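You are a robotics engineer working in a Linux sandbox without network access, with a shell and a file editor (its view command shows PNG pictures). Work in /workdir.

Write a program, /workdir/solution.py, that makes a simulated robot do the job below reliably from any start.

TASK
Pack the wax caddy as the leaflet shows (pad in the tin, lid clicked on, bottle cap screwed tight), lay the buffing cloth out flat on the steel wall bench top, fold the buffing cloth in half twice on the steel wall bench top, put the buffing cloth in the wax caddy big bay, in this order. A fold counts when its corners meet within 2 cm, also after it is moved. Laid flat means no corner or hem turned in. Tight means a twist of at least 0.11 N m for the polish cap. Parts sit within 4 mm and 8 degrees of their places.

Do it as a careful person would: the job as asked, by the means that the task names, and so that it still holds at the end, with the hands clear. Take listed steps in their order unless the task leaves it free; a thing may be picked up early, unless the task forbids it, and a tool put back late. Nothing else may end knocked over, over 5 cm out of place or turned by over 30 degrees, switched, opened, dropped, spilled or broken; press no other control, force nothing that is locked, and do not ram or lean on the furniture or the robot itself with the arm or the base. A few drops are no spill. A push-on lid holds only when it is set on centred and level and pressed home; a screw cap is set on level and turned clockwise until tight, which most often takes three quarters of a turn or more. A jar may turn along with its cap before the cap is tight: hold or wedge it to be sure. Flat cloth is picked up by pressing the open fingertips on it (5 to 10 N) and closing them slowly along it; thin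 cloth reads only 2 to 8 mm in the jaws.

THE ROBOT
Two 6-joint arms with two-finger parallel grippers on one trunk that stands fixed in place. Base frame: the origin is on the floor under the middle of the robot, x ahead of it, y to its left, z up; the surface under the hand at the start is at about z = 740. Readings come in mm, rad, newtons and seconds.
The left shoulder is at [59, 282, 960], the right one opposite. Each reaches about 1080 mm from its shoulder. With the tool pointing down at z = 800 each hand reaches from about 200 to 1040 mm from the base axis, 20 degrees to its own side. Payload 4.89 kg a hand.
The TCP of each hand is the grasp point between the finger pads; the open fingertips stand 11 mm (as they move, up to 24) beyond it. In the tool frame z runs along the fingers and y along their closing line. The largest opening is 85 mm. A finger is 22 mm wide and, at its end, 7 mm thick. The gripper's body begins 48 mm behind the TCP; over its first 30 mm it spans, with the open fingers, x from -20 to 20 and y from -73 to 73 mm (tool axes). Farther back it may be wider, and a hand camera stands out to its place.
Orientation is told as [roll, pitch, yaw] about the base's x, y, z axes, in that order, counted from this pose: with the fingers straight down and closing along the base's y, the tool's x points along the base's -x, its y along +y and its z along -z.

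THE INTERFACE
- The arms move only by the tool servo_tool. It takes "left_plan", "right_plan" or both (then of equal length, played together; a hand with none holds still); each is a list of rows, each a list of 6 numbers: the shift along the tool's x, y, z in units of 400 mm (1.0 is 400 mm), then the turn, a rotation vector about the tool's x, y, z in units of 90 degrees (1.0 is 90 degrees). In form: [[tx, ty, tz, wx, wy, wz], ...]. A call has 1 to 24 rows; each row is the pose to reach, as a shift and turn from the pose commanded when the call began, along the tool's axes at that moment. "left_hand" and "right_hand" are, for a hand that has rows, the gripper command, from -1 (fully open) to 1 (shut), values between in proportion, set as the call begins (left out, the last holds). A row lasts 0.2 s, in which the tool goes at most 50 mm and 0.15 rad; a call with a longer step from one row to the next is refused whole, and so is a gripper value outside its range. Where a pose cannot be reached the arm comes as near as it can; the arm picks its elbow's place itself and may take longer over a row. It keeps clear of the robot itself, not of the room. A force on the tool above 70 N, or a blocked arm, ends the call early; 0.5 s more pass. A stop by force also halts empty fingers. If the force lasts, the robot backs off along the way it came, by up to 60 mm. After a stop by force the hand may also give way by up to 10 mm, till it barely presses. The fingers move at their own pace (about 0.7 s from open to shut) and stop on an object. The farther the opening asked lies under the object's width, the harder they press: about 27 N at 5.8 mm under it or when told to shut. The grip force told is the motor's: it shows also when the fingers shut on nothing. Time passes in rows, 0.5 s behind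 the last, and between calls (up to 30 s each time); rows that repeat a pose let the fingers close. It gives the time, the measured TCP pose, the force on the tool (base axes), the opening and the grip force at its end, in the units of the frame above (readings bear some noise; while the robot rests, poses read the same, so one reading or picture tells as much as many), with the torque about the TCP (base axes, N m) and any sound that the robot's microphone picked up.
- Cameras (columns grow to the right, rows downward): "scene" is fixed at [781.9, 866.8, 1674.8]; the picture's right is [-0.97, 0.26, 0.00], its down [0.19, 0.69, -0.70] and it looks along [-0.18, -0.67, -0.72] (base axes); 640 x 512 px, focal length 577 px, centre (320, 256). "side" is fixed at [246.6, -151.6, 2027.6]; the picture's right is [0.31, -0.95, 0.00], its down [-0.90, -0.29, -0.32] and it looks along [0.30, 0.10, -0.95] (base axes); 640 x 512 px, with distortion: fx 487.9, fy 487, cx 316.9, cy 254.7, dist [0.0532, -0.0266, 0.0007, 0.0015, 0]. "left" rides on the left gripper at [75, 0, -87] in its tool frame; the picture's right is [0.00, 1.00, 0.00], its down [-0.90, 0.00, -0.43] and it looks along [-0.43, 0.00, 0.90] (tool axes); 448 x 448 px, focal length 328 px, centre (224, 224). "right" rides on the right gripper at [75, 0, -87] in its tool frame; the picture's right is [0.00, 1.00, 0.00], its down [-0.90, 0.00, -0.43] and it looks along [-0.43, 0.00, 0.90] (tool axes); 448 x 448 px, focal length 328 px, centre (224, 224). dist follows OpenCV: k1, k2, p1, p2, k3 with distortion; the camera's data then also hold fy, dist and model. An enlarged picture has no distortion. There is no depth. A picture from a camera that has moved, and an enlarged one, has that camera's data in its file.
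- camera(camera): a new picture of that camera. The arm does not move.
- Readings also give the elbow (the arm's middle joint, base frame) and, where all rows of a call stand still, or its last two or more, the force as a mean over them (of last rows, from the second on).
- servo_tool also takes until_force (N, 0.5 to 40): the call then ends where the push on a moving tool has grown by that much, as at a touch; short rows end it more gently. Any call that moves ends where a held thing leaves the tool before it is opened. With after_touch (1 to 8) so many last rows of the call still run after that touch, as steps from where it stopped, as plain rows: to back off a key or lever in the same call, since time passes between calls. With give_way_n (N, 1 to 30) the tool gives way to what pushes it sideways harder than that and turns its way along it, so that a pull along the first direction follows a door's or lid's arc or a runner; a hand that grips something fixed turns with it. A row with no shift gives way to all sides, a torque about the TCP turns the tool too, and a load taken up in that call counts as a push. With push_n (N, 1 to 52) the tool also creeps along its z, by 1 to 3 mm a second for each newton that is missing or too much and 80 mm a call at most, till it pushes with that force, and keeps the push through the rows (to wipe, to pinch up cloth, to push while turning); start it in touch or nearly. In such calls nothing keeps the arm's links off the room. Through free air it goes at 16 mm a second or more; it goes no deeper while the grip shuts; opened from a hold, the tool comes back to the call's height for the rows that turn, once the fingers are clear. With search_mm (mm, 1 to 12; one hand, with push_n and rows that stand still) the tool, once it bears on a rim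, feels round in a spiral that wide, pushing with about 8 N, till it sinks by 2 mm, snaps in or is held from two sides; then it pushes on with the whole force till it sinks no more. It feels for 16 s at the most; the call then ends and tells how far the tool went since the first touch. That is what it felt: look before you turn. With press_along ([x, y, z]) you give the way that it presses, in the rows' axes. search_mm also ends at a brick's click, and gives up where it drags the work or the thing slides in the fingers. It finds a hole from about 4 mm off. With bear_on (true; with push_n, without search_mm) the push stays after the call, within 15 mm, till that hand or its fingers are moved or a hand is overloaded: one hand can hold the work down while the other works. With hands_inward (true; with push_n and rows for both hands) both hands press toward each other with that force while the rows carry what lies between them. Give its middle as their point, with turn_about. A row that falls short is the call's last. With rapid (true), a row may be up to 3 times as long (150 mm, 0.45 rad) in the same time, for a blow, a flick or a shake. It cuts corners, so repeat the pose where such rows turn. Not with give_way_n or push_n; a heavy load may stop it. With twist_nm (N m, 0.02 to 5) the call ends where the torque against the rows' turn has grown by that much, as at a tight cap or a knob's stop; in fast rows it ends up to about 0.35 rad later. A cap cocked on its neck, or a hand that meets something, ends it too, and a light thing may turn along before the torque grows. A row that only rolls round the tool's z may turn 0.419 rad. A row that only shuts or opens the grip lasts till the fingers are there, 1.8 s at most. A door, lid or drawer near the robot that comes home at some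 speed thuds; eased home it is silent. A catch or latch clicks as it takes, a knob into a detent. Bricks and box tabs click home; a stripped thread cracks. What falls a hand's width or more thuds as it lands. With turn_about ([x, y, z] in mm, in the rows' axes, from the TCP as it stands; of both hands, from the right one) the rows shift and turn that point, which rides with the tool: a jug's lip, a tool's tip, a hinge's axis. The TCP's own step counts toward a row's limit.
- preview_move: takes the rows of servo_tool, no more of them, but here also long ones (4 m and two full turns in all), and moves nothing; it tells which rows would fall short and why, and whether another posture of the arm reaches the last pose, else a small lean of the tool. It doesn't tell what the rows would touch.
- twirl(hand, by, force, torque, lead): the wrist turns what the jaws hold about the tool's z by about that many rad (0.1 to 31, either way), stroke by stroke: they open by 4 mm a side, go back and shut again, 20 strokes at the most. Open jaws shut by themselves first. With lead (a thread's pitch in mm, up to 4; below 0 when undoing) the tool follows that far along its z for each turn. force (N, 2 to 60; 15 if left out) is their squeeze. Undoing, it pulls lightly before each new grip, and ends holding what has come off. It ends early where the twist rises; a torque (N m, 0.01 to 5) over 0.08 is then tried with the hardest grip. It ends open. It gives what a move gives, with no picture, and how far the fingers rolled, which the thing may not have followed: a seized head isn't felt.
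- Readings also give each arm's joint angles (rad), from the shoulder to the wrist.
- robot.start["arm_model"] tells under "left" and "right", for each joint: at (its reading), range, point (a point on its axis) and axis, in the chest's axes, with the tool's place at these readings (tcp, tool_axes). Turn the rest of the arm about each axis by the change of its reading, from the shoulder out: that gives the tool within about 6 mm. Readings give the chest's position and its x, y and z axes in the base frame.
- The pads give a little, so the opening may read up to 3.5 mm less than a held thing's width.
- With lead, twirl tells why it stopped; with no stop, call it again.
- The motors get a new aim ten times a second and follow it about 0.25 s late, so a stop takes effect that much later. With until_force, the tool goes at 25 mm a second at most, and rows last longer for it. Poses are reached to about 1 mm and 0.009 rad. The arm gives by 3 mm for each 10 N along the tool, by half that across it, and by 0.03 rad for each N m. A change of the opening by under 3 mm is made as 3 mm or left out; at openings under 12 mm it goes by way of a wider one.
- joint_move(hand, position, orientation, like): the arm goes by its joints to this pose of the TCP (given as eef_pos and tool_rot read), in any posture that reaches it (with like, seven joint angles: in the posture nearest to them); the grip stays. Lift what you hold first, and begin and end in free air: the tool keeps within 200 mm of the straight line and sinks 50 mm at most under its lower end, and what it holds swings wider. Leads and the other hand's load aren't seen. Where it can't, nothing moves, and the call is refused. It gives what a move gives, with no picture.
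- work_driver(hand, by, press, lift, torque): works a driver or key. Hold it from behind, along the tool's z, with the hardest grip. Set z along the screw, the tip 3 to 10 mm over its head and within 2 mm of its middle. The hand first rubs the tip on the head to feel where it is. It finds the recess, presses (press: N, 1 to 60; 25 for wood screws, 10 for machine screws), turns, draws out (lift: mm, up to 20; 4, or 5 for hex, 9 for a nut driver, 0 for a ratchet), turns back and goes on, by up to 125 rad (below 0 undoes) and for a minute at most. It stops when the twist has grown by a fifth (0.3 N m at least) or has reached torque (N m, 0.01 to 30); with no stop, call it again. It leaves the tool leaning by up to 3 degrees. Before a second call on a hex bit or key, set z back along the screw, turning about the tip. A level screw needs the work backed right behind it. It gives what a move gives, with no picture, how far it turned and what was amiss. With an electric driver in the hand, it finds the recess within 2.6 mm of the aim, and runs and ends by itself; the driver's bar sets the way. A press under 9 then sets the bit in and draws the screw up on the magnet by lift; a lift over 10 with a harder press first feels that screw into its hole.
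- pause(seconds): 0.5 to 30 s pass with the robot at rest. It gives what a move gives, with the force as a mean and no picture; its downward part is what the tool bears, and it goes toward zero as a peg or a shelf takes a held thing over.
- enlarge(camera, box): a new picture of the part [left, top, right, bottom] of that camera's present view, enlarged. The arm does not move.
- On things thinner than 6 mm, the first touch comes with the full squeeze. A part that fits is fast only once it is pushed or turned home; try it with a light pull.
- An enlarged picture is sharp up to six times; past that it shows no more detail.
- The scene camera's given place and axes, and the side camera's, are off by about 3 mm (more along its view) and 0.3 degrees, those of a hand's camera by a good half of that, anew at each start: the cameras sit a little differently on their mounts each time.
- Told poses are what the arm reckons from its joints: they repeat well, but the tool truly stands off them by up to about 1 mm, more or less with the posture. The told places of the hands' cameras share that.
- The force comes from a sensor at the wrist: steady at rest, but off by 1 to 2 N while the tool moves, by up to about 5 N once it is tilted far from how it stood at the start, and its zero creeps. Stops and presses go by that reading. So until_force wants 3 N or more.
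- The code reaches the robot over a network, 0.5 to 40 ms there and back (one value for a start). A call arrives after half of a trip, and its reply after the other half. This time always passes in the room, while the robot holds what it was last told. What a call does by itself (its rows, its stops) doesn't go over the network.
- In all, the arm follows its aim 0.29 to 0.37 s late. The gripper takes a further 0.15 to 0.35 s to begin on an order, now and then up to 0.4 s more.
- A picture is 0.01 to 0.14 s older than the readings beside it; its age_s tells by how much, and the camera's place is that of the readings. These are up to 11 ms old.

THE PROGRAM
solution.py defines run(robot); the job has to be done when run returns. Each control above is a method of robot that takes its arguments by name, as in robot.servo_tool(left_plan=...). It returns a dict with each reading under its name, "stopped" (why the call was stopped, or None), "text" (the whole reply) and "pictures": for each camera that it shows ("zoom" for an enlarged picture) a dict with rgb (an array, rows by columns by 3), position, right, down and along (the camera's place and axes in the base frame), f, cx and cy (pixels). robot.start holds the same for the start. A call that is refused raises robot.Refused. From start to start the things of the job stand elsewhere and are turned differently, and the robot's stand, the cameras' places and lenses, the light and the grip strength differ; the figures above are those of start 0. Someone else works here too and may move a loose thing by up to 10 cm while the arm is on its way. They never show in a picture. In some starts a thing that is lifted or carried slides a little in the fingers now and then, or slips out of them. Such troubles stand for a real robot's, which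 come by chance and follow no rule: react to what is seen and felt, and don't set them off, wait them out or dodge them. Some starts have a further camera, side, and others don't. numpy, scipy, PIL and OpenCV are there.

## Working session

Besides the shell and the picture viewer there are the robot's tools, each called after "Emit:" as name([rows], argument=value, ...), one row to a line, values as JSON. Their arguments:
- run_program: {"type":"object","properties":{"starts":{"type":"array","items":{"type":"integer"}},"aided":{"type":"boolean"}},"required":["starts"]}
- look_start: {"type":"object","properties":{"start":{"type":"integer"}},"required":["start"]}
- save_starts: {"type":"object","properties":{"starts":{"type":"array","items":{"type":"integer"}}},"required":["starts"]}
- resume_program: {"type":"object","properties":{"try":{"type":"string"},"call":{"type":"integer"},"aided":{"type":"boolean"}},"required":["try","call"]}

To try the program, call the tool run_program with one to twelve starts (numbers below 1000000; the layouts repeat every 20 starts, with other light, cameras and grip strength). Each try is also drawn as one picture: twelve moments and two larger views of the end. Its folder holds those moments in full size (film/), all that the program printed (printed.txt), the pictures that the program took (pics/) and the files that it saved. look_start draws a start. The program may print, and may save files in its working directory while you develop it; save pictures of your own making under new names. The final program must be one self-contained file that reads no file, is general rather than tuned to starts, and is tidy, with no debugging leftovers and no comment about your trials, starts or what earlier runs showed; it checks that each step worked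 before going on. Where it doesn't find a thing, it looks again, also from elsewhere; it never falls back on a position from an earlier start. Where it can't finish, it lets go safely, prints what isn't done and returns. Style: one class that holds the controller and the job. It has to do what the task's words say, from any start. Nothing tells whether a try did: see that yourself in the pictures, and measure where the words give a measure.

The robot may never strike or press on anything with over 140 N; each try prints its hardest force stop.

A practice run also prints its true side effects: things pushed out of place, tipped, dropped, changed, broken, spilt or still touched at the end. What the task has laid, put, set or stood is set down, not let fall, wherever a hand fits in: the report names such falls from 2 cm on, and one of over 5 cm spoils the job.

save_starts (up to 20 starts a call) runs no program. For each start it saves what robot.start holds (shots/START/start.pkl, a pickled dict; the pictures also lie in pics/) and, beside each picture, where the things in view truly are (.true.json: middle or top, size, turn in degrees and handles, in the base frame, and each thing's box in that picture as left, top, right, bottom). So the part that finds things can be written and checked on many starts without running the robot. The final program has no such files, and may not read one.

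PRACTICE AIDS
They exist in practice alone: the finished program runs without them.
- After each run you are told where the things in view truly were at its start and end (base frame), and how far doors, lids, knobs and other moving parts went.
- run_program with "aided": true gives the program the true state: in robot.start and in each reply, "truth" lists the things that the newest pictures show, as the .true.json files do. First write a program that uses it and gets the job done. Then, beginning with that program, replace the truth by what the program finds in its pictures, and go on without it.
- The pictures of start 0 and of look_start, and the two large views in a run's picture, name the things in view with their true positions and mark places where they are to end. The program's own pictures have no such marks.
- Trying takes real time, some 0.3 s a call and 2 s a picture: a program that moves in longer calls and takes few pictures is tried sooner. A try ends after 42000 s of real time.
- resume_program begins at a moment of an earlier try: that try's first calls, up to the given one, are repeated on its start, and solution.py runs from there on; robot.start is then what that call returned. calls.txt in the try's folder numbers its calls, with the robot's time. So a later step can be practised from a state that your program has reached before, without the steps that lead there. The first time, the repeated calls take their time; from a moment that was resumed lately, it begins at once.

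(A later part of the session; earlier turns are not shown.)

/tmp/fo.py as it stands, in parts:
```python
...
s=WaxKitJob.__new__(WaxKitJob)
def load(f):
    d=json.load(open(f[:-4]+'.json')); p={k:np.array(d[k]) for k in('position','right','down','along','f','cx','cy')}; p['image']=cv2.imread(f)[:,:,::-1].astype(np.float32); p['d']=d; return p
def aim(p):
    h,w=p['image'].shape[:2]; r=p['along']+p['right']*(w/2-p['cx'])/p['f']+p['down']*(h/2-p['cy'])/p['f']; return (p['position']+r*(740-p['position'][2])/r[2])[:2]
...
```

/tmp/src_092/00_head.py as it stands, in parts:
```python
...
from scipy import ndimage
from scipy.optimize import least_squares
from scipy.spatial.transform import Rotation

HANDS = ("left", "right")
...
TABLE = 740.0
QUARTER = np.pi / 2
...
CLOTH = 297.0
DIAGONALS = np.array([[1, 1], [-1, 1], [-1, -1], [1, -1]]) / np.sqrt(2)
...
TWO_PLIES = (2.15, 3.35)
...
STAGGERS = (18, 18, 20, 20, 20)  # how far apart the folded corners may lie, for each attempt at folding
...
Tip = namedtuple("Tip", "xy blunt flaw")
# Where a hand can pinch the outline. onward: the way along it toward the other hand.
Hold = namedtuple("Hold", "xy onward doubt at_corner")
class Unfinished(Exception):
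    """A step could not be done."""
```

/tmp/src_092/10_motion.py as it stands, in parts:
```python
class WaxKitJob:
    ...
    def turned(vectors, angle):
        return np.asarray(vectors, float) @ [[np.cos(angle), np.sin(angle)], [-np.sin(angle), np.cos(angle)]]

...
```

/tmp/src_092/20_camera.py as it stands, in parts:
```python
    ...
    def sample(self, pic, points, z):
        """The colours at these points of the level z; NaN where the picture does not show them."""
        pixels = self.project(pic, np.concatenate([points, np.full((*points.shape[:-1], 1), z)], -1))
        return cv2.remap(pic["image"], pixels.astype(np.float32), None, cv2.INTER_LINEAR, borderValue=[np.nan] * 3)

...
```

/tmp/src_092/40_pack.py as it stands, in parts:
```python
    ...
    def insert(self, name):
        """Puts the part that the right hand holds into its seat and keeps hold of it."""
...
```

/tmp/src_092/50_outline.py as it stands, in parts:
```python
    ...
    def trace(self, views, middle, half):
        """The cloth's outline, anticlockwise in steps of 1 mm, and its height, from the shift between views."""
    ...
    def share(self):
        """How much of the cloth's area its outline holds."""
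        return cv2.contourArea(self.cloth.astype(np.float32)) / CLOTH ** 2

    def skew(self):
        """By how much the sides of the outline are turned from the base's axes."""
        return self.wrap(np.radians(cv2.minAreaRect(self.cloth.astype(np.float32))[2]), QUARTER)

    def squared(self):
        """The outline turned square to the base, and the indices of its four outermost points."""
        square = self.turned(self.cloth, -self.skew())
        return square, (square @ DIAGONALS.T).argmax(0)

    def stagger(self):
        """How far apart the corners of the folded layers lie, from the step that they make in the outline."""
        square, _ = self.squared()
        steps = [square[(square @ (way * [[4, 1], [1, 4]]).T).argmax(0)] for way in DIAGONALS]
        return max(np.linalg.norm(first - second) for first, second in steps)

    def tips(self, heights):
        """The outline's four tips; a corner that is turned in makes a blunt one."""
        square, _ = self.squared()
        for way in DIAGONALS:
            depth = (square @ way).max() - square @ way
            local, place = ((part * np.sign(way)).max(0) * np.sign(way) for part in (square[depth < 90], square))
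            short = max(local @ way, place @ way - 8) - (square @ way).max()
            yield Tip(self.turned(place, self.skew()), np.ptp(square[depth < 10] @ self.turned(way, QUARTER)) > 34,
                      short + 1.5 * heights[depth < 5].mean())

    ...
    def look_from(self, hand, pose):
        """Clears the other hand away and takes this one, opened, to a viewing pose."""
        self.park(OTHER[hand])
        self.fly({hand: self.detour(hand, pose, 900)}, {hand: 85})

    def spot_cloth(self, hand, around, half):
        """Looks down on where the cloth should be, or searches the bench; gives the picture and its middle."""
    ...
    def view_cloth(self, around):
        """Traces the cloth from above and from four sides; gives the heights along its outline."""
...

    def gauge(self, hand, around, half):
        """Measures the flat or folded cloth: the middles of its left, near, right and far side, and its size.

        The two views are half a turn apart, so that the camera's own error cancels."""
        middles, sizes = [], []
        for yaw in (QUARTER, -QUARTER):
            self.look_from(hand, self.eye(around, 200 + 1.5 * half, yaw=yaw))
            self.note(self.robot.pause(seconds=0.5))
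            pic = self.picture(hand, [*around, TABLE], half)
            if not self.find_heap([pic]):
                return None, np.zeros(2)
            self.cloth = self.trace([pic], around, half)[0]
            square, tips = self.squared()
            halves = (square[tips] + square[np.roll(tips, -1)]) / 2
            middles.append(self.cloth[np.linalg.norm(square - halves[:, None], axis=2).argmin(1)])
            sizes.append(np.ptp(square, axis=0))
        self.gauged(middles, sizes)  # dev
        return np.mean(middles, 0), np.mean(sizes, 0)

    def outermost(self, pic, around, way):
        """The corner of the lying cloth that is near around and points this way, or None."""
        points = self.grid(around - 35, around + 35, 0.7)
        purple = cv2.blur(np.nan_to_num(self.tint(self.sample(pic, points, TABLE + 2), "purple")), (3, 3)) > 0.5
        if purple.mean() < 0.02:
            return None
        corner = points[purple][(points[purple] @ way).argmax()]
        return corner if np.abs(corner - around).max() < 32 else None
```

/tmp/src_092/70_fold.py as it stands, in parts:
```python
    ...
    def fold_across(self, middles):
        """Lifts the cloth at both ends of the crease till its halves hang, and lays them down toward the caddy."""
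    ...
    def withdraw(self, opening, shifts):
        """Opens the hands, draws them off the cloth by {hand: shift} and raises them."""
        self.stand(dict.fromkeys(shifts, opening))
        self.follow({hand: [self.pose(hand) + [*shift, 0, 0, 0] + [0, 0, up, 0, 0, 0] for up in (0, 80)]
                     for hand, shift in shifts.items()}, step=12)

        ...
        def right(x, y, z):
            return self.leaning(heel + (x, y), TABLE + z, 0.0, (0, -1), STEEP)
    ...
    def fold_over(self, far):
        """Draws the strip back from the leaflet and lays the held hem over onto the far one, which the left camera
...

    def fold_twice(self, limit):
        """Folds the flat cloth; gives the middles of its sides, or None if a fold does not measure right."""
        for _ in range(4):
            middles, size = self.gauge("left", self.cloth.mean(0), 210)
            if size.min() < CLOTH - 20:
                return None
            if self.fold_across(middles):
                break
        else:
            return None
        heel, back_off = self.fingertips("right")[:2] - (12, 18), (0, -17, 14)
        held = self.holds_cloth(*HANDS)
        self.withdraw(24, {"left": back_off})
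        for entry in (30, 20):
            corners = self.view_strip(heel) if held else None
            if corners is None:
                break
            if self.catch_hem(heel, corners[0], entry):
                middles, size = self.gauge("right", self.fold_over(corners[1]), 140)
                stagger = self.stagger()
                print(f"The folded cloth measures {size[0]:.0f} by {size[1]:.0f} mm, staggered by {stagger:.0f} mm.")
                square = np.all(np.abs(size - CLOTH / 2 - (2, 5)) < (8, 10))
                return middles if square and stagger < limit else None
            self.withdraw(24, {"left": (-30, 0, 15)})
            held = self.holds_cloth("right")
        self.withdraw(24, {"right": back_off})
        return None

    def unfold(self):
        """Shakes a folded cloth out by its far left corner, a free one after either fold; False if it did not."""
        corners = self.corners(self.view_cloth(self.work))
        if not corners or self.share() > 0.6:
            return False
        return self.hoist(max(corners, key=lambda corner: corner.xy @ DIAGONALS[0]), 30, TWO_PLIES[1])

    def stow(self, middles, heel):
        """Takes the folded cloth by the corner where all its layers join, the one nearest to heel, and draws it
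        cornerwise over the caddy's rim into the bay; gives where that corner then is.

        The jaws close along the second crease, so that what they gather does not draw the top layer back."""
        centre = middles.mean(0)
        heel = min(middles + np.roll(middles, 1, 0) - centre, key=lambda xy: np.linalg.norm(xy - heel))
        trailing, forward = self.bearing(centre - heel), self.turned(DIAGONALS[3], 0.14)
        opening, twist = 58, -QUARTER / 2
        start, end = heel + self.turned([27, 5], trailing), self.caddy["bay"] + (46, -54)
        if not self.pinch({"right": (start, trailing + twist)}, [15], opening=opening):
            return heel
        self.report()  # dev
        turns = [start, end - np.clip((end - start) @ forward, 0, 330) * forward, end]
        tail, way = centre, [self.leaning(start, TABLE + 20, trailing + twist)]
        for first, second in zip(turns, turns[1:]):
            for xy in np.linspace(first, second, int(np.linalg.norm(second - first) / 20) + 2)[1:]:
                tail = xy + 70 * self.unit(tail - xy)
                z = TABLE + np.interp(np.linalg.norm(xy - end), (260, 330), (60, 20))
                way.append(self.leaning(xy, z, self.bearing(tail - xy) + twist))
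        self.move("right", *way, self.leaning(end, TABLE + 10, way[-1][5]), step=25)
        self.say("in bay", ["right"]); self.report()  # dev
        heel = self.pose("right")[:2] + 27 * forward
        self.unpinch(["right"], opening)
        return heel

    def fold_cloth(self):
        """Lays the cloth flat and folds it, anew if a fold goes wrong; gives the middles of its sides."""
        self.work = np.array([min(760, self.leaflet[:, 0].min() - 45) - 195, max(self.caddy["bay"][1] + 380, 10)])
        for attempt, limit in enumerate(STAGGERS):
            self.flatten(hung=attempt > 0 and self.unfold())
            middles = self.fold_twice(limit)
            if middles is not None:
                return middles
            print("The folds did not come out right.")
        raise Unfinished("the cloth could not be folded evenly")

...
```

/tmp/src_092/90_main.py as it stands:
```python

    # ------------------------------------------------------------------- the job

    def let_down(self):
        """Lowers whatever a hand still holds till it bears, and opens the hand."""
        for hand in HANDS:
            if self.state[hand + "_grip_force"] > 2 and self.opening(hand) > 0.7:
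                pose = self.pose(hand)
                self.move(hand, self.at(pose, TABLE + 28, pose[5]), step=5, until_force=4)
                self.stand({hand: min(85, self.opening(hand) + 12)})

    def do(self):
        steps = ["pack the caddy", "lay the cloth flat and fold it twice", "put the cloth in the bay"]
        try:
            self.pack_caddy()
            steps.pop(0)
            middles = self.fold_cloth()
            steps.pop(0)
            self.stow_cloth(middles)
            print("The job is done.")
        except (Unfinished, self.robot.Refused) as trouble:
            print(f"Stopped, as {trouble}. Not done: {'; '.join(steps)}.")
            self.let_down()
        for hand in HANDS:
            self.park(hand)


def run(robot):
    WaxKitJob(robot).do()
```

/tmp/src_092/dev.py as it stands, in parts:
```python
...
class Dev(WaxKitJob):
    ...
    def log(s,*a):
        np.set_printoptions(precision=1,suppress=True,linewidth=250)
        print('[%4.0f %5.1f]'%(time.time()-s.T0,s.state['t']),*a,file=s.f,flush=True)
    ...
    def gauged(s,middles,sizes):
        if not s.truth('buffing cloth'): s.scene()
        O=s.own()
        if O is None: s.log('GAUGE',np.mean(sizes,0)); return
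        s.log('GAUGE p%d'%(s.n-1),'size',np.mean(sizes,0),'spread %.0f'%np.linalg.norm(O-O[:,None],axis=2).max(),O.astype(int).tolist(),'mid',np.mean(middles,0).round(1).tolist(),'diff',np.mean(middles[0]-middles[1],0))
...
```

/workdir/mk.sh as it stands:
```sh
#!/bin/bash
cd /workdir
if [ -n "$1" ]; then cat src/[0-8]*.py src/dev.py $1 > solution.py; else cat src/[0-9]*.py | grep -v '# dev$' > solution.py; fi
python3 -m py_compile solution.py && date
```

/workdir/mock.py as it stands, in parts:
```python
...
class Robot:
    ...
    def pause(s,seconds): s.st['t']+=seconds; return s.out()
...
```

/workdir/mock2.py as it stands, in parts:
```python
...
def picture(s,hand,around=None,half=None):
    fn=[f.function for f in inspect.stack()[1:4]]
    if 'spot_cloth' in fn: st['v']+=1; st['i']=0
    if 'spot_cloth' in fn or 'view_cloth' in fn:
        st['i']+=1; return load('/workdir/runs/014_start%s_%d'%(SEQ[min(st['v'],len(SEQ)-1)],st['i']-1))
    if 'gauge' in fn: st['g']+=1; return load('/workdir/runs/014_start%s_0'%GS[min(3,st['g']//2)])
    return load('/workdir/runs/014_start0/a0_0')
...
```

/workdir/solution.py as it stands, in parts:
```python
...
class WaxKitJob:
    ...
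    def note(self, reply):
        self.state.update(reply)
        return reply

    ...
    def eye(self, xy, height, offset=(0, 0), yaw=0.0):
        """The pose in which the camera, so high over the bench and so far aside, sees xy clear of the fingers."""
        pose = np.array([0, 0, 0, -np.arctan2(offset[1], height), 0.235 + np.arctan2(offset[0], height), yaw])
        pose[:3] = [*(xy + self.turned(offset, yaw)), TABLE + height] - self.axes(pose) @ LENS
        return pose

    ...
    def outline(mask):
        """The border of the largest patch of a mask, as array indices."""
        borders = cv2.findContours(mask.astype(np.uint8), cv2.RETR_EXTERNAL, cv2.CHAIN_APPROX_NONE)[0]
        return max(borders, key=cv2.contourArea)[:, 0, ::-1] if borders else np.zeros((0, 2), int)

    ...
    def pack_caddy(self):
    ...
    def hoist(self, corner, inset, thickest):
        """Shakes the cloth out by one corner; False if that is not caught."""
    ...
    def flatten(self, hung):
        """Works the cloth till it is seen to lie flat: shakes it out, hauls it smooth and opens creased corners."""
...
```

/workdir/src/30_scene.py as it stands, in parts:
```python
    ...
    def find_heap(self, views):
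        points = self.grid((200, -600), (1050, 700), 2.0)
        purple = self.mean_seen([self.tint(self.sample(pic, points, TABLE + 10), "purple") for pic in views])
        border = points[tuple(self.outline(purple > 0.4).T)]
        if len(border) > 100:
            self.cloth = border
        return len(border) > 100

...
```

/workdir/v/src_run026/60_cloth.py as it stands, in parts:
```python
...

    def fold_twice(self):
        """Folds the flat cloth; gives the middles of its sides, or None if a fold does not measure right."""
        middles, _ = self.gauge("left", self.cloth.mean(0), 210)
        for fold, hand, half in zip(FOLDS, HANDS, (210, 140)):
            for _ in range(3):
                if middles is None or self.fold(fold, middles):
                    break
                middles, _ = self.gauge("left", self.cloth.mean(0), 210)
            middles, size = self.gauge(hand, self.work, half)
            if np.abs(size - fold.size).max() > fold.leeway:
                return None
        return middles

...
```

View /workdir/m1.png

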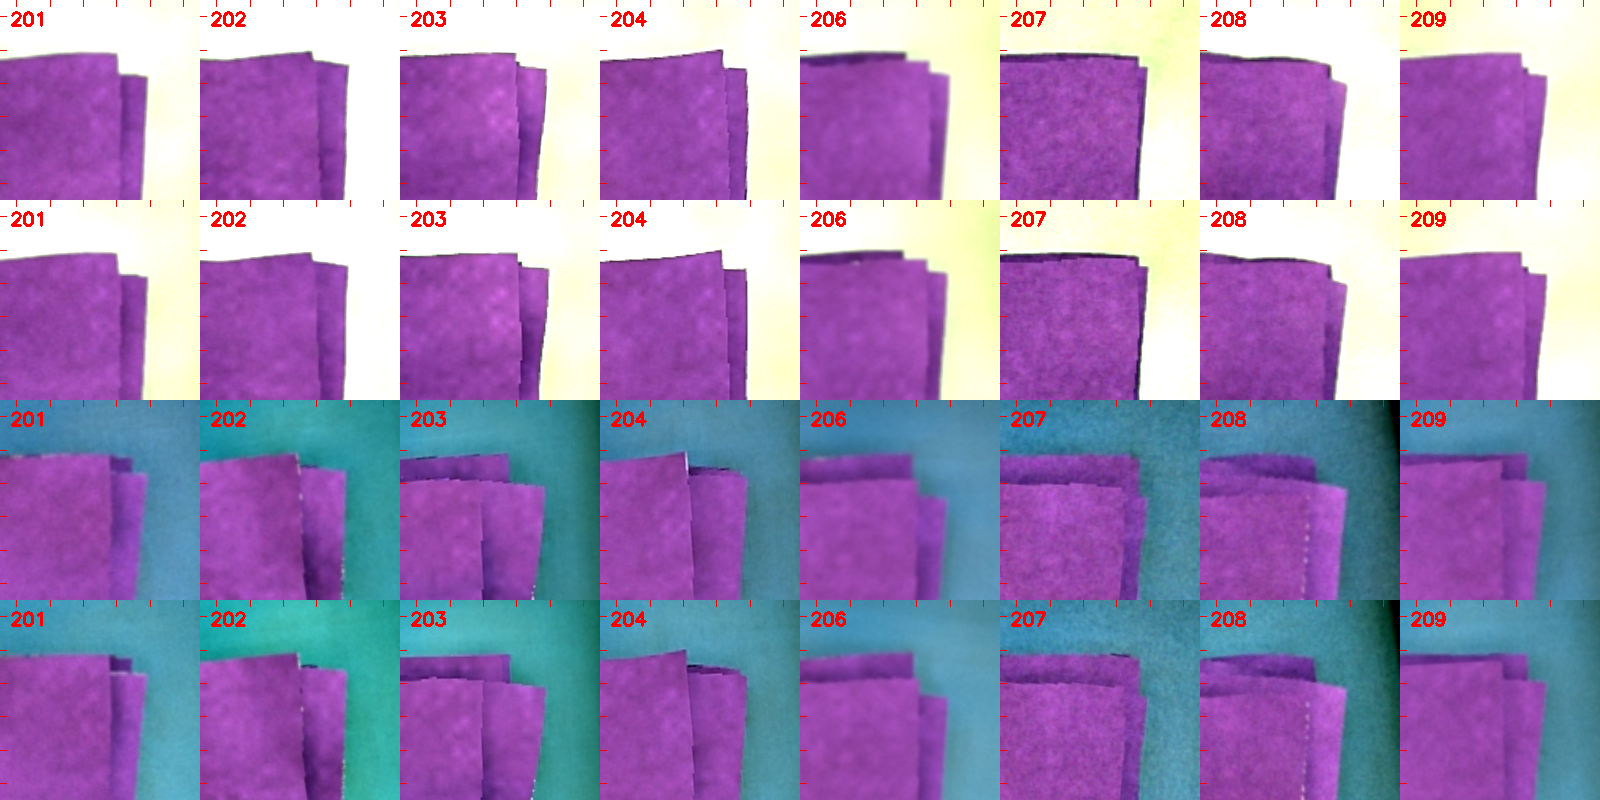

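```bash
cd /workdir && cp /tmp/src_071/70_fold.py src/70_fold.py && ./mk.sh
cat > /tmp/ed0.py <<'EOF'
import sys; sys.path.insert(0,'/tmp')
from fo import *
import pickle,io,contextlib
T={}
for r in('059','070','071','092'):
    g={}
    with contextlib.redirect_stdout(io.StringIO()): exec(open(f'/tmp/r{r}.py').read(),g)
    T.update({(r,k):np.array(c,float) for k,c in g['C'].items()})
out=[]
for (r,k),c in T.items():
    Z=sorted(glob.glob(f'runs/{r}_start{k}/pics/*zoom.png'),key=lambda f:int(f.split('/')[-1].split('_')[0]))[-10:]
    for f,bay in ((Z[5],0),(Z[6],0),(Z[8],1),(Z[9],1)):
        p=load(f); s.find_heap([p]); out.append((r,k,bay,f,s.trace([p],aim(p),140)[0],c))
pickle.dump(out,open('/tmp/ed.pkl','wb'))
EOF
python3 /tmp/ed0.py
cat > /tmp/ed1.py <<'EOF'
import sys; sys.path.insert(0,'/tmp')
from fo import *
import pickle
D=[d for d in pickle.load(open('/tmp/ed.pkl','rb')) if d[2]]
def profile(p,corner,out,along,z):
    ds=np.arange(-42,4,.4); ts=np.arange(-42,-12,.6); best=[]
    for a in np.arange(-.2,.21,.04):
        pts=corner+(ds[:,None]+a*(ts+12))[...,None]*out+ts[:,None]*along
        col=s.sample(p,pts,z); sh=np.log(col.sum(-1)+30).mean(1)
        best.append(ndimage.gaussian_filter1d(sh,1.5,order=1)/.4-ndimage.gaussian_filter1d(sh,8,order=1)/.4*0)
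    return ds,np.array(best)
W=[]
import itertools
for r,k,bay,f,cl,c in D[::2]:
    p=load(f); s.cloth=cl; sk=s.skew(); sq,t=s.squared(); way=DIAGONALS[1]; sg=np.sign(way)
    near=(sq[np.linalg.norm(sq-sq[t[1]],axis=1)<40]*sg).max(0)*sg; corner=s.turned(near,sk); ax=s.turned(np.diag(sg),sk)
    rel=(c[:,:2]-corner)@ax.T; rel-=rel.max(0)
    im=np.full((110,2*230,3),255,np.uint8)
    for i in(0,1):
        ds,b=profile(p,corner,ax[i],ax[1-i],749); lo,hi=b.min(0),b.max(0)
        for y,col in((lo,(255,0,0)),(hi,(0,160,0))):
            cv2.polylines(im,[np.c_[i*230+np.arange(len(ds))*2,np.clip(40-y*700,0,109)].astype(np.int32)],False,col,1)
        for q,zz in zip(rel[:,i],c[:,2]): x=int(i*230+(q+42)*5); cv2.line(im,(x,0),(x,int(3+(zz-744)*2)),(0,0,255),1)
        cv2.line(im,(i*230,0),(i*230,110),(0,0,0),1); cv2.line(im,(i*230,54),(i*230+20,54),(0,0,0),1)
    cv2.putText(im,'%d %.0f'%(k,np.linalg.norm(c-c[:,None],axis=2).max()),(5,100),0,.5,(0,0,0),1); im[-1]=0; W.append(im)
while len(W)%4: W.append(W[0]*0)
cv2.imwrite('m1.png',np.vstack([np.hstack(W[i:i+4]) for i in range(0,len(W),4)]))
EOF
python3 /tmp/ed1.py
```

```text
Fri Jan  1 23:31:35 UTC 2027
```

View /workdir/m1.png

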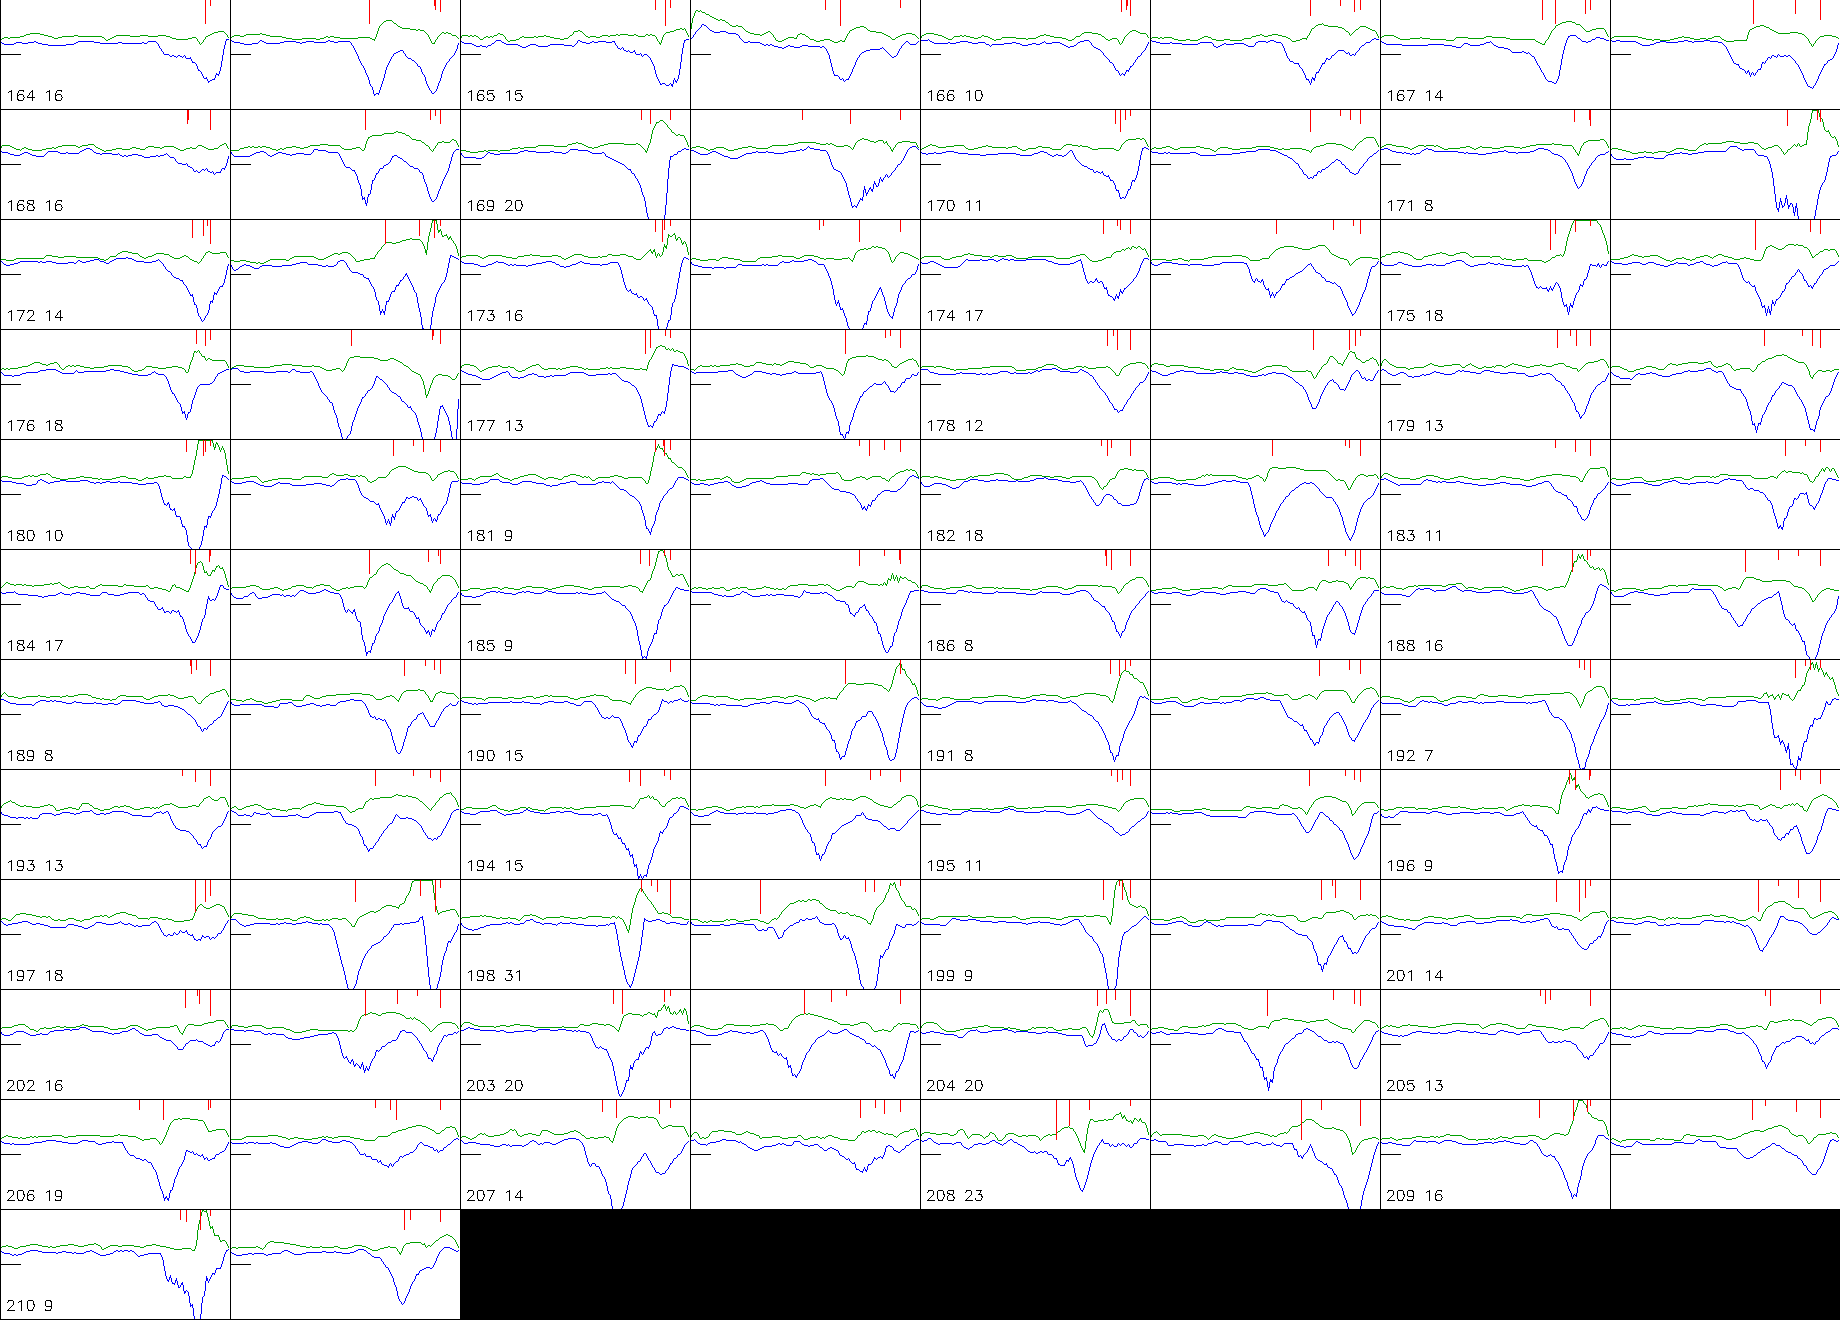

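```bash
cd /workdir && cat > /tmp/ed2.py <<'EOF'
import sys; sys.path.insert(0,'/tmp')
from fo import *
import pickle
from scipy.signal import find_peaks
A=pickle.load(open('/tmp/ed.pkl','rb'))
def hem(p,corner,out,along,z):
    ds=np.arange(-36,3,.4); ts=np.arange(-30,0,.6); best=[]
    for a in np.arange(-.2,.21,.04):
        pts=corner+(ds[:,None]+a*(ts-4))[...,None]*out+(ts[:,None]-12)*along
        best.append(np.log(s.sample(p,pts,z).sum(-1)+30).mean(1))
    drop=-ndimage.gaussian_filter1d(best,1.5,order=1).min(0)/.4
    pk,_=find_peaks(ndimage.gaussian_filter1d(drop,1.5),height=0.014,prominence=0.006)
    return ds[pk[0]] if len(pk) else 0
def est(f,cl,bay):
    p=load(f); s.cloth=cl; sk=s.skew(); sq,t=s.squared(); way=DIAGONALS[bay]; sg=np.sign(way)
    steps=sq[(sq@(way*[[4,1],[1,4]]).T).argmax(0)]; near=(steps*sg).max(0)*sg
    corner=s.turned(near,sk); ax=s.turned(np.diag(sg),sk)
    d=np.array([hem(p,corner,ax[i],ax[1-i],745+4*bay) for i in(0,1)])
    P=np.vstack([steps,near+d*sg]); return np.linalg.norm(P-P[:,None],axis=2).max(),d,np.linalg.norm(steps[0]-steps[1]),np.ptp(sq,axis=0),s.stagger()
R=[]
for i in range(0,len(A),4):
    r,k,_,_,_,c=A[i]; e=[est(a[3],a[4],a[2]) for a in A[i:i+4]]
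    t3,t2=np.linalg.norm(c-c[:,None],axis=2).max(),np.linalg.norm((c-c[:,None])[...,:2],axis=2).max()
    R.append((t3,'%d true %.1f/%.1f bay est %.1f %.1f %s step %.0f all %.0f size %s| bench %.1f %.1f %s step %.0f size %s'%(k,t3,t2,e[2][0],e[3][0],e[2][1],e[2][2],e[2][4],e[2][3].round(),e[0][0],e[1][0],e[0][1],e[0][2],((e[0][3]+e[1][3])/2).round())))
for _,l in sorted(R): print(l)
EOF
python3 /tmp/ed2.py
```

```text
192 true 7.3/5.4 bay est 8.1 9.9 [-0.8 -5.2] step 8 all 11 size [154. 154.]| bench 10.1 11.1 [-2.4  0. ] step 10 size [156. 157.]
186 true 7.7/7.2 bay est 10.8 11.0 [-2.  -8.4] step 11 all 11 size [155. 155.]| bench 9.1 7.9 [-6. -2.] step 9 size [155. 155.]
171 true 7.9/7.2 bay est 9.0 8.9 [-1.2 -1.6] step 9 all 9 size [153. 151.]| bench 5.2 4.2 [0 0] step 5 size [154. 155.]
189 true 8.1/8.1 bay est 11.9 9.0 [-1.2 -8. ] step 12 all 12 size [154. 155.]| bench 12.8 9.0 [-2.8  0. ] step 13 size [154. 153.]
191 true 8.3/8.2 bay est 9.3 9.3 [-2.4 -8.8] step 9 all 9 size [154. 155.]| bench 10.1 10.6 [-6.8  0. ] step 10 size [154. 154.]
196 true 8.6/8.1 bay est 10.2 8.1 [-3.2 -8. ] step 10 all 10 size [156. 156.]| bench 10.9 10.9 [-7.6 -3.2] step 11 size [155. 152.]
181 true 8.8/8.2 bay est 10.0 9.1 [-2.4 -6.8] step 10 all 11 size [154. 156.]| bench 11.0 13.0 [-7.6  0. ] step 11 size [154. 151.]
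210 true 9.1/8.6 bay est 10.0 11.0 [-1.6 -7.2] step 10 all 10 size [152. 155.]| bench 4.8 4.3 [-3.6  0. ] step 4 size [152. 152.]
185 true 9.4/8.9 bay est 4.4 5.7 [-4.4 -1.2] step 2 all 11 size [157. 155.]| bench 11.1 11.1 [-4.8  0. ] step 11 size [155. 154.]
199 true 9.5/8.6 bay est 9.1 8.7 [-2.4 -7.6] step 9 all 9 size [155. 155.]| bench 11.5 11.7 [-6.4 -2. ] step 12 size [152. 153.]
180 true 10.0/9.8 bay est 11.4 10.7 [ -2.  -10.4] step 9 all 16 size [152. 154.]| bench 14.2 15.2 [-9.2  0. ] step 14 size [152. 153.]
166 true 10.4/10.0 bay est 9.7 10.3 [ 1.2 -9.2] step 2 all 7 size [152. 154.]| bench 8.2 10.0 [-2.8  0. ] step 8 size [153. 152.]
195 true 10.6/10.4 bay est 12.9 14.0 [ -0.4 -10.4] step 13 all 18 size [153. 154.]| bench 15.9 15.6 [-10.8   0. ] step 16 size [152. 154.]
183 true 10.7/9.9 bay est 10.9 9.0 [-1.2 -8. ] step 11 all 11 size [155. 153.]| bench 9.9 10.8 [-6.4  0. ] step 10 size [153. 159.]
170 true 10.8/10.0 bay est 10.4 10.2 [ -0.8 -10. ] step 5 all 7 size [151. 155.]| bench 9.2 9.2 [-6.4  0. ] step 9 size [154. 153.]
178 true 12.1/9.8 bay est 13.0 11.9 [-1.2 -8.4] step 13 all 13 size [155. 153.]| bench 10.1 10.7 [-5.6  0. ] step 10 size [153. 157.]
179 true 12.8/12.8 bay est 16.3 15.4 [ -1.6 -12.4] step 16 all 16 size [154. 154.]| bench 15.7 14.7 [-11.2   0. ] step 16 size [153. 154.]
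193 true 13.3/13.2 bay est 15.9 15.4 [ -0.8 -13.6] step 16 all 16 size [157. 159.]| bench 15.6 15.4 [-12.   0.] step 16 size [154. 158.]
177 true 13.3/11.0 bay est 11.2 11.3 [ -3.6 -11.2] step 7 all 9 size [153. 155.]| bench 11.0 14.7 [-8.4 -1.2] step 11 size [152. 152.]
205 true 13.5/13.5 bay est 16.1 15.4 [ -0.  -10.8] step 16 all 18 size [158. 159.]| bench 9.9 10.6 [-4.8  0. ] step 10 size [154. 154.]
167 true 13.7/13.6 bay est 14.1 13.0 [ -6.8 -13.6] step 14 all 14 size [158. 156.]| bench 16.0 15.9 [-4.4 -2.8] step 16 size [152. 154.]
201 true 13.9/13.0 bay est 14.6 13.0 [ -0.8 -11.2] step 15 all 15 size [152. 158.]| bench 14.4 14.4 [-8.4  0. ] step 14 size [154. 155.]
172 true 14.2/11.0 bay est 12.1 11.7 [  0.4 -11.2] step 5 all 9 size [153. 153.]| bench 14.6 13.9 [-8.4  0. ] step 15 size [153. 158.]
207 true 14.5/14.3 bay est 10.5 10.2 [-10.4  -5.6] step 5 all 22 size [159. 155.]| bench 7.2 6.3 [-3.2 -1.2] step 7 size [153. 153.]
194 true 15.3/15.1 bay est 16.5 15.6 [ -4.8 -16. ] step 12 all 14 size [158. 157.]| bench 12.8 13.6 [-9.6 -1.2] step 13 size [155. 153.]
190 true 15.3/13.0 bay est 12.1 12.3 [ -6.  -11.2] step 2 all 11 size [157. 153.]| bench 7.2 7.2 [-4.  0.] step 7 size [153. 153.]
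165 true 15.3/15.3 bay est 12.0 11.3 [  0.8 -11.6] step 3 all 19 size [152. 156.]| bench 8.2 8.2 [-4.8 -1.2] step 8 size [151. 155.]
164 true 15.8/14.0 bay est 13.2 13.3 [  1.2 -12.8] step 3 all 6 size [150. 154.]| bench 11.6 9.5 [-6.  0.] step 12 size [150. 154.]
209 true 16.0/15.3 bay est 16.2 16.2 [ -3.2 -14.4] step 13 all 18 size [156. 161.]| bench 13.6 13.6 [-8.4  0. ] step 14 size [155. 153.]
168 true 16.2/15.5 bay est 17.8 19.4 [  1.2 -14.8] step 18 all 18 size [154. 156.]| bench 15.6 15.6 [-10.4   0. ] step 16 size [155. 156.]
202 true 16.2/15.7 bay est 17.5 18.1 [ -6.4 -15.2] step 18 all 18 size [155. 157.]| bench 12.9 14.5 [-10.   0.] step 13 size [151. 155.]
173 true 16.3/16.3 bay est 9.4 8.9 [ 0.8 -8.8] step 3 all 10 size [150. 158.]| bench 4.2 3.2 [0 0] step 4 size [150. 154.]
188 true 16.4/16.1 bay est 17.4 17.4 [ -2.4 -15.6] step 13 all 13 size [154. 157.]| bench 16.4 17.3 [-9.6  0. ] step 16 size [157. 153.]
184 true 16.8/14.1 bay est 14.1 14.2 [ -2.4 -14. ] step 5 all 8 size [154. 156.]| bench 11.9 11.9 [-10.4  -3.6] step 12 size [155. 154.]
174 true 17.5/17.5 bay est 18.1 16.8 [  0.8 -17.2] step 9 all 17 size [155. 156.]| bench 18.0 18.3 [-12.8   0. ] step 18 size [154. 153.]
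176 true 17.7/17.7 bay est 18.8 18.0 [ -3.6 -18.8] step 6 all 8 size [154. 157.]| bench 11.7 11.8 [-9.2  0. ] step 12 size [155. 153.]
182 true 18.0/18.0 bay est 21.4 18.0 [ -6.8 -18.4] step 21 all 21 size [157. 160.]| bench 15.9 14.8 [-12.4   0. ] step 16 size [155. 156.]
175 true 18.1/13.6 bay est 10.8 11.2 [ -8.8 -10.4] step 8 all 9 size [153. 153.]| bench 13.1 13.1 [-4.4  0. ] step 13 size [152. 153.]
197 true 18.4/17.0 bay est 18.1 18.0 [ -2. -18.] step 8 all 9 size [152. 157.]| bench 11.4 12.6 [-9.2  0. ] step 11 size [152. 155.]
206 true 19.1/19.1 bay est 20.2 19.6 [ -8.  -10.4] step 20 all 20 size [160. 158.]| bench 17.8 17.6 [-6.  -2.4] step 18 size [155. 155.]
203 true 19.9/19.2 bay est 20.9 20.9 [ -9.6 -20.8] step 18 all 18 size [150. 160.]| bench 13.7 12.6 [-10.   0.] step 14 size [154. 152.]
204 true 20.3/19.7 bay est 21.6 21.6 [ -8.8 -17.6] step 22 all 22 size [155. 158.]| bench 10.1 12.9 [-6.8 -2. ] step 10 size [152. 160.]
169 true 20.5/20.4 bay est 8.9 23.3 [ 1.6 -8. ] step 3 all 7 size [153. 159.]| bench 18.8 19.7 [-10.4   0. ] step 19 size [157. 155.]
208 true 22.8/15.2 bay est 17.8 16.6 [-9.2 -0.8] step 18 all 19 size [159. 159.]| bench 11.9 11.0 [-7.6 -1.2] step 12 size [154. 154.]
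198 true 31.4/28.2 bay est 24.0 22.8 [ -3.6 -24. ] step 9 all 9 size [154. 161.]| bench 15.5 15.4 [-10.8   0. ] step 15 size [153. 154.]
```

```bash
cd /workdir && python3 - <<'EOF'
def sub(p,a,b,cnt=1):
    s=open(p).read(); assert s.count(a)>=1,(p,a); open(p,'w').write(s.replace(a,b))
def between(p,a,b,new):
    s=open(p).read(); i=s.index(a); j=s.index(b,i) if b else len(s); open(p,'w').write(s[:i]+new+s[j:])
sub('src/00_head.py','from scipy.optimize import least_squares\n','from scipy.optimize import least_squares\nfrom scipy.signal import find_peaks\n')
sub('src/00_head.py','# Where a hand can pinch the outline.','# The flat or folded cloth: the middles of its left, near, right and far side, its size and its corners\' stagger.\nSquare = namedtuple("Square", "middles size stagger")\n# Where a hand can pinch the outline.')
between('src/50_outline.py','    def stagger(self):','    def tips(self','''    def in_bay(self):
        return np.abs(self.cloth - self.caddy["bay"]).max() < 108

    def open_way(self):
        """Where the free corners of the folded cloth point: far left on the bench, near left in the bay."""
        return DIAGONALS[int(self.in_bay())]

    def top_hem(self, pic, corner, outward, along):
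        """How far inside a corner of the outline the top layer ends, from the shade on the layers under it."""
        depths, runs, shades = np.arange(-36, 3, 0.4), np.arange(-42, -12, 0.6), []
        for slope in np.linspace(-0.2, 0.2, 11):
            points = corner + (depths[:, None] + slope * (runs + 8))[..., None] * outward + runs[:, None] * along
            shades.append(np.log(self.sample(pic, points, TABLE + 7).sum(-1) + 30).mean(1))
        drops = -np.nan_to_num(ndimage.gaussian_filter1d(shades, 1.5, order=1)).min(0) / 0.4
        hems = find_peaks(ndimage.gaussian_filter1d(drops, 1.5), height=0.014, prominence=0.006)[0]
        return -depths[hems[0]] if len(hems) else 0.0

    def stagger(self, pic):
        """How far apart the corners of the folded layers lie: the top one, and those that make the outline's step."""
        square, way = self.squared()[0], self.open_way()
        steps = square[(square @ (way * [[4, 1], [1, 4]]).T).argmax(0)]
        corner = self.turned((steps * np.sign(way)).max(0) * np.sign(way), self.skew())
        sides = self.turned(np.diag(np.sign(way)), self.skew())
        top = corner - sum(self.top_hem(pic, corner, out, along) * out for out, along in (sides, sides[::-1]))
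        points = np.array([top, *self.turned(steps, self.skew())])
        return np.linalg.norm(points - points[:, None], axis=2).max()

''')
between('src/50_outline.py','    def gauge(self','    def outermost(','''    def gauge(self, hand, around, half):
        """Measures the flat or folded cloth, or gives None if it is not seen.

        The two views are half a turn apart, so that the camera's own error cancels."""
        seen = []
        for yaw in (QUARTER, -QUARTER):
            self.look_from(hand, self.eye(around, 200 + 1.5 * half, yaw=yaw))
            self.note(self.robot.pause(seconds=0.5))
            pic = self.picture(hand, [*around, TABLE], half)
            if not self.find_heap([pic]):
                return None
            self.cloth = self.trace([pic], around, half)[0]
            square, tips = self.squared()
            halves = (square[tips] + square[np.roll(tips, -1)]) / 2
            middles = self.cloth[np.linalg.norm(square - halves[:, None], axis=2).argmin(1)]
            seen.append((middles, np.ptp(square, axis=0), self.stagger(pic)))
        self.gauged([one[0] for one in seen], [one[1] for one in seen]); self.log([one[2] for one in seen])  # dev
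        return Square(*(np.mean(both, 0) for both in zip(*seen)))

''')
sub('src/70_fold.py','''            middles, size = self.gauge("left", self.cloth.mean(0), 210)
            if size.min() < CLOTH - 20:
                return None
            if self.fold_across(middles):
''','''            flat = self.gauge("left", self.cloth.mean(0), 210)
            if flat is None or flat.size.min() < CLOTH - 20:
                return None
            if self.fold_across(flat.middles):
''')
sub('src/70_fold.py','''    def fold_twice(self, limit):
        """Folds the flat cloth; gives the middles of its sides, or None if a fold does not measure right."""
''','''    def fold_twice(self):
        """Folds the flat cloth and measures it; None if a fold went wrong."""
''')
between('src/70_fold.py','                middles, size = self.gauge("right", self.fold_over','            self.withdraw(24, {"left": (-30','''                return self.gauge("right", self.fold_over(corners[1]), 140)
''')
between('src/70_fold.py','    def unfold(self):','    def stow(self','''    def unfold(self):
        """Shakes a folded cloth out by a corner that is free after either fold; False if it did not."""
        heights = np.zeros(len(self.cloth)) if self.in_bay() else self.view_cloth(self.work)
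        corners = self.corners(heights)
        if not corners or self.share() > 0.6:
            return False
        return self.hoist(max(corners, key=lambda corner: corner.xy @ self.open_way()), 30, TWO_PLIES[1])

''')
between('src/70_fold.py','    def fold_cloth(self):',None,'''    def stow_folded(self, folded):
        """Puts the folded cloth in the bay and measures it there; None if it came apart or did not get in."""
        heel = folded.middles.mean(0) - 100
        for _ in range(3):
            heel = self.stow(folded.middles, heel)
            folded = self.gauge("right", self.spot_cloth("right", heel, 310)[1], 140)
            if folded is None or folded.size.max() > 180:
                break
            if self.in_bay():
                return folded
        return None

    def is_even(self, folded, limit, slack):
        """Tells whether the folded cloth is a quarter of the flat one, within slack, and its corners meet."""
        if folded is None:
            return False
        print(f"{'In the bay' if self.in_bay() else 'On the bench'}, the folded cloth measures "
              f"{folded.size[0]:.0f} by {folded.size[1]:.0f} mm, and its corners lie {folded.stagger:.0f} mm apart.")
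        return folded.stagger < limit and np.all(np.abs(folded.size - CLOTH / 2 - (2, 5)) < slack)

    def do_cloth(self):
        """Lays the cloth flat, folds it and stows it; all of that anew if its corners do not meet or stay together."""
        self.work = np.array([min(760, self.leaflet[:, 0].min() - 45) - 195, max(self.caddy["bay"][1] + 380, 10)])
        for attempt, limit in enumerate(STAGGERS):
            self.flatten(hung=attempt > 0 and self.unfold())
            folded = self.fold_twice()
            if self.is_even(folded, limit, (8, 10)) and self.is_even(self.stow_folded(folded), limit, (20, 20)):
                return
            print("The folds did not come out right.")
        raise Unfinished("the cloth could not be folded evenly")
''')
between('src/90_main.py','        steps = [','            print("The job','''        steps = ["pack the caddy", "lay the cloth flat, fold it twice and put it in the bay"]
        try:
            self.pack_caddy()
            steps.pop(0)
            self.do_cloth()
''')
EOF
./mk.sh; awk 'length>120' solution.py; python3 mock2.py | grep -v joint7 | tail -5
cat > /tmp/ed3.py <<'EOF'
import sys; sys.path.insert(0,'/tmp')
from fo import *
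import pickle
A=pickle.load(open('/tmp/ed.pkl','rb')); R=[]
for i in range(0,len(A),4):
    r,k,_,_,_,c=A[i]; s.caddy={'bay':A[i+2][4].mean(0)}; e=[]
    for a in A[i:i+4]: s.cloth=a[4]; e.append(s.stagger(load(a[3])))
    R.append((round(np.linalg.norm(c-c[:,None],axis=2).max(),1),k,round(np.mean(e[2:]),1),round(np.mean(e[:2]),1)))
print([tuple(map(float,r)) for r in sorted(R)[-22:]])
EOF
python3 /tmp/ed3.py; cd runs/092_start211/pics; python3 ../../../montage.py ../../../m1.png 3 448 053_right.png 055_right.png 057_right.png 2>&1 | tail -1; ls | sed -n 60,100p | tr '\n' ' '
```

```text
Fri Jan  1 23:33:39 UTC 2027
The cloth was laid down from two holds 209 mm apart.
The cloth lies 57% open.
The cloth was laid down from two holds 211 mm apart.
The cloth lies 92% open.
The cloth lies 98% open.
[(14.5, 207.0, 9.9, 6.7), (15.3, 165.0, 11.3, 8.2), (15.3, 190.0, 11.9, 7.2), (15.3, 194.0, 16.1, 13.2), (15.8, 164.0, 13.1, 10.5), (16.0, 209.0, 16.1, 13.6), (16.2, 168.0, 18.6, 15.6), (16.2, 202.0, 17.8, 13.7), (16.3, 173.0, 8.9, 3.7), (16.4, 188.0, 17.2, 16.9), (16.8, 184.0, 13.8, 11.9), (17.5, 174.0, 17.1, 18.1), (17.7, 176.0, 18.0, 11.7), (18.0, 182.0, 19.5, 15.4), (18.1, 175.0, 10.7, 13.1), (18.4, 197.0, 17.7, 12.0), (19.1, 206.0, 19.9, 17.7), (19.9, 203.0, 20.7, 13.2), (20.3, 204.0, 21.6, 11.5), (20.5, 169.0, 15.9, 19.2), (22.8, 208.0, 17.2, 11.5), (31.4, 198.0, 23.0, 15.4)]
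AttributeError: 'NoneType' object has no attribute 'shape'
072_right.png 074_left.json 074_left.png 075_right.json 075_right.png 077_left.json 077_left.png 078_right.json 078_right.png 080_left.json 080_left.png 081_right.json 081_right.png 084_left.json 084_left.png 085_right.json 085_right.png 087_left.json 087_left.png 088_right.json 088_right.png 104_left.json 104_left.png 105_right.json 105_right.png 107_left.json 107_left.png 108_right.json 108_right.png 110_left.json 110_left.png 111_right.json 111_right.png 113_left.json 113_left.png 114_right.json 114_right.png 117_left.json 117_left.png 118_right.json 118_right.png Traceback (most recent call last):
  File "/workdir/mock2.py", line 46, in <module>
    ns['run'](r); print('mock ok',r.n,'calls',round(r.st['t']),'s')
    ~~~~~~~~~^^^
  File "/workdir/solution.py", line 1472, in run
    WaxKitJob(robot).do()
    ~~~~~~~~~~~~~~~~~~~^^
  File "/workdir/solution.py", line 1462, in do
    self.do_cloth()
    ~~~~~~~~~~~~~^^
  File "/workdir/solution.py", line 1441, in do_cloth
    folded = self.fold_twice()
  File "/workdir/solution.py", line 1366, in fold_twice
    if flat is None or flat.size.min() < CLOTH - 20:
                       ^^^^^^^^^
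AttributeError: 'tuple' object has no attribute 'size'
```

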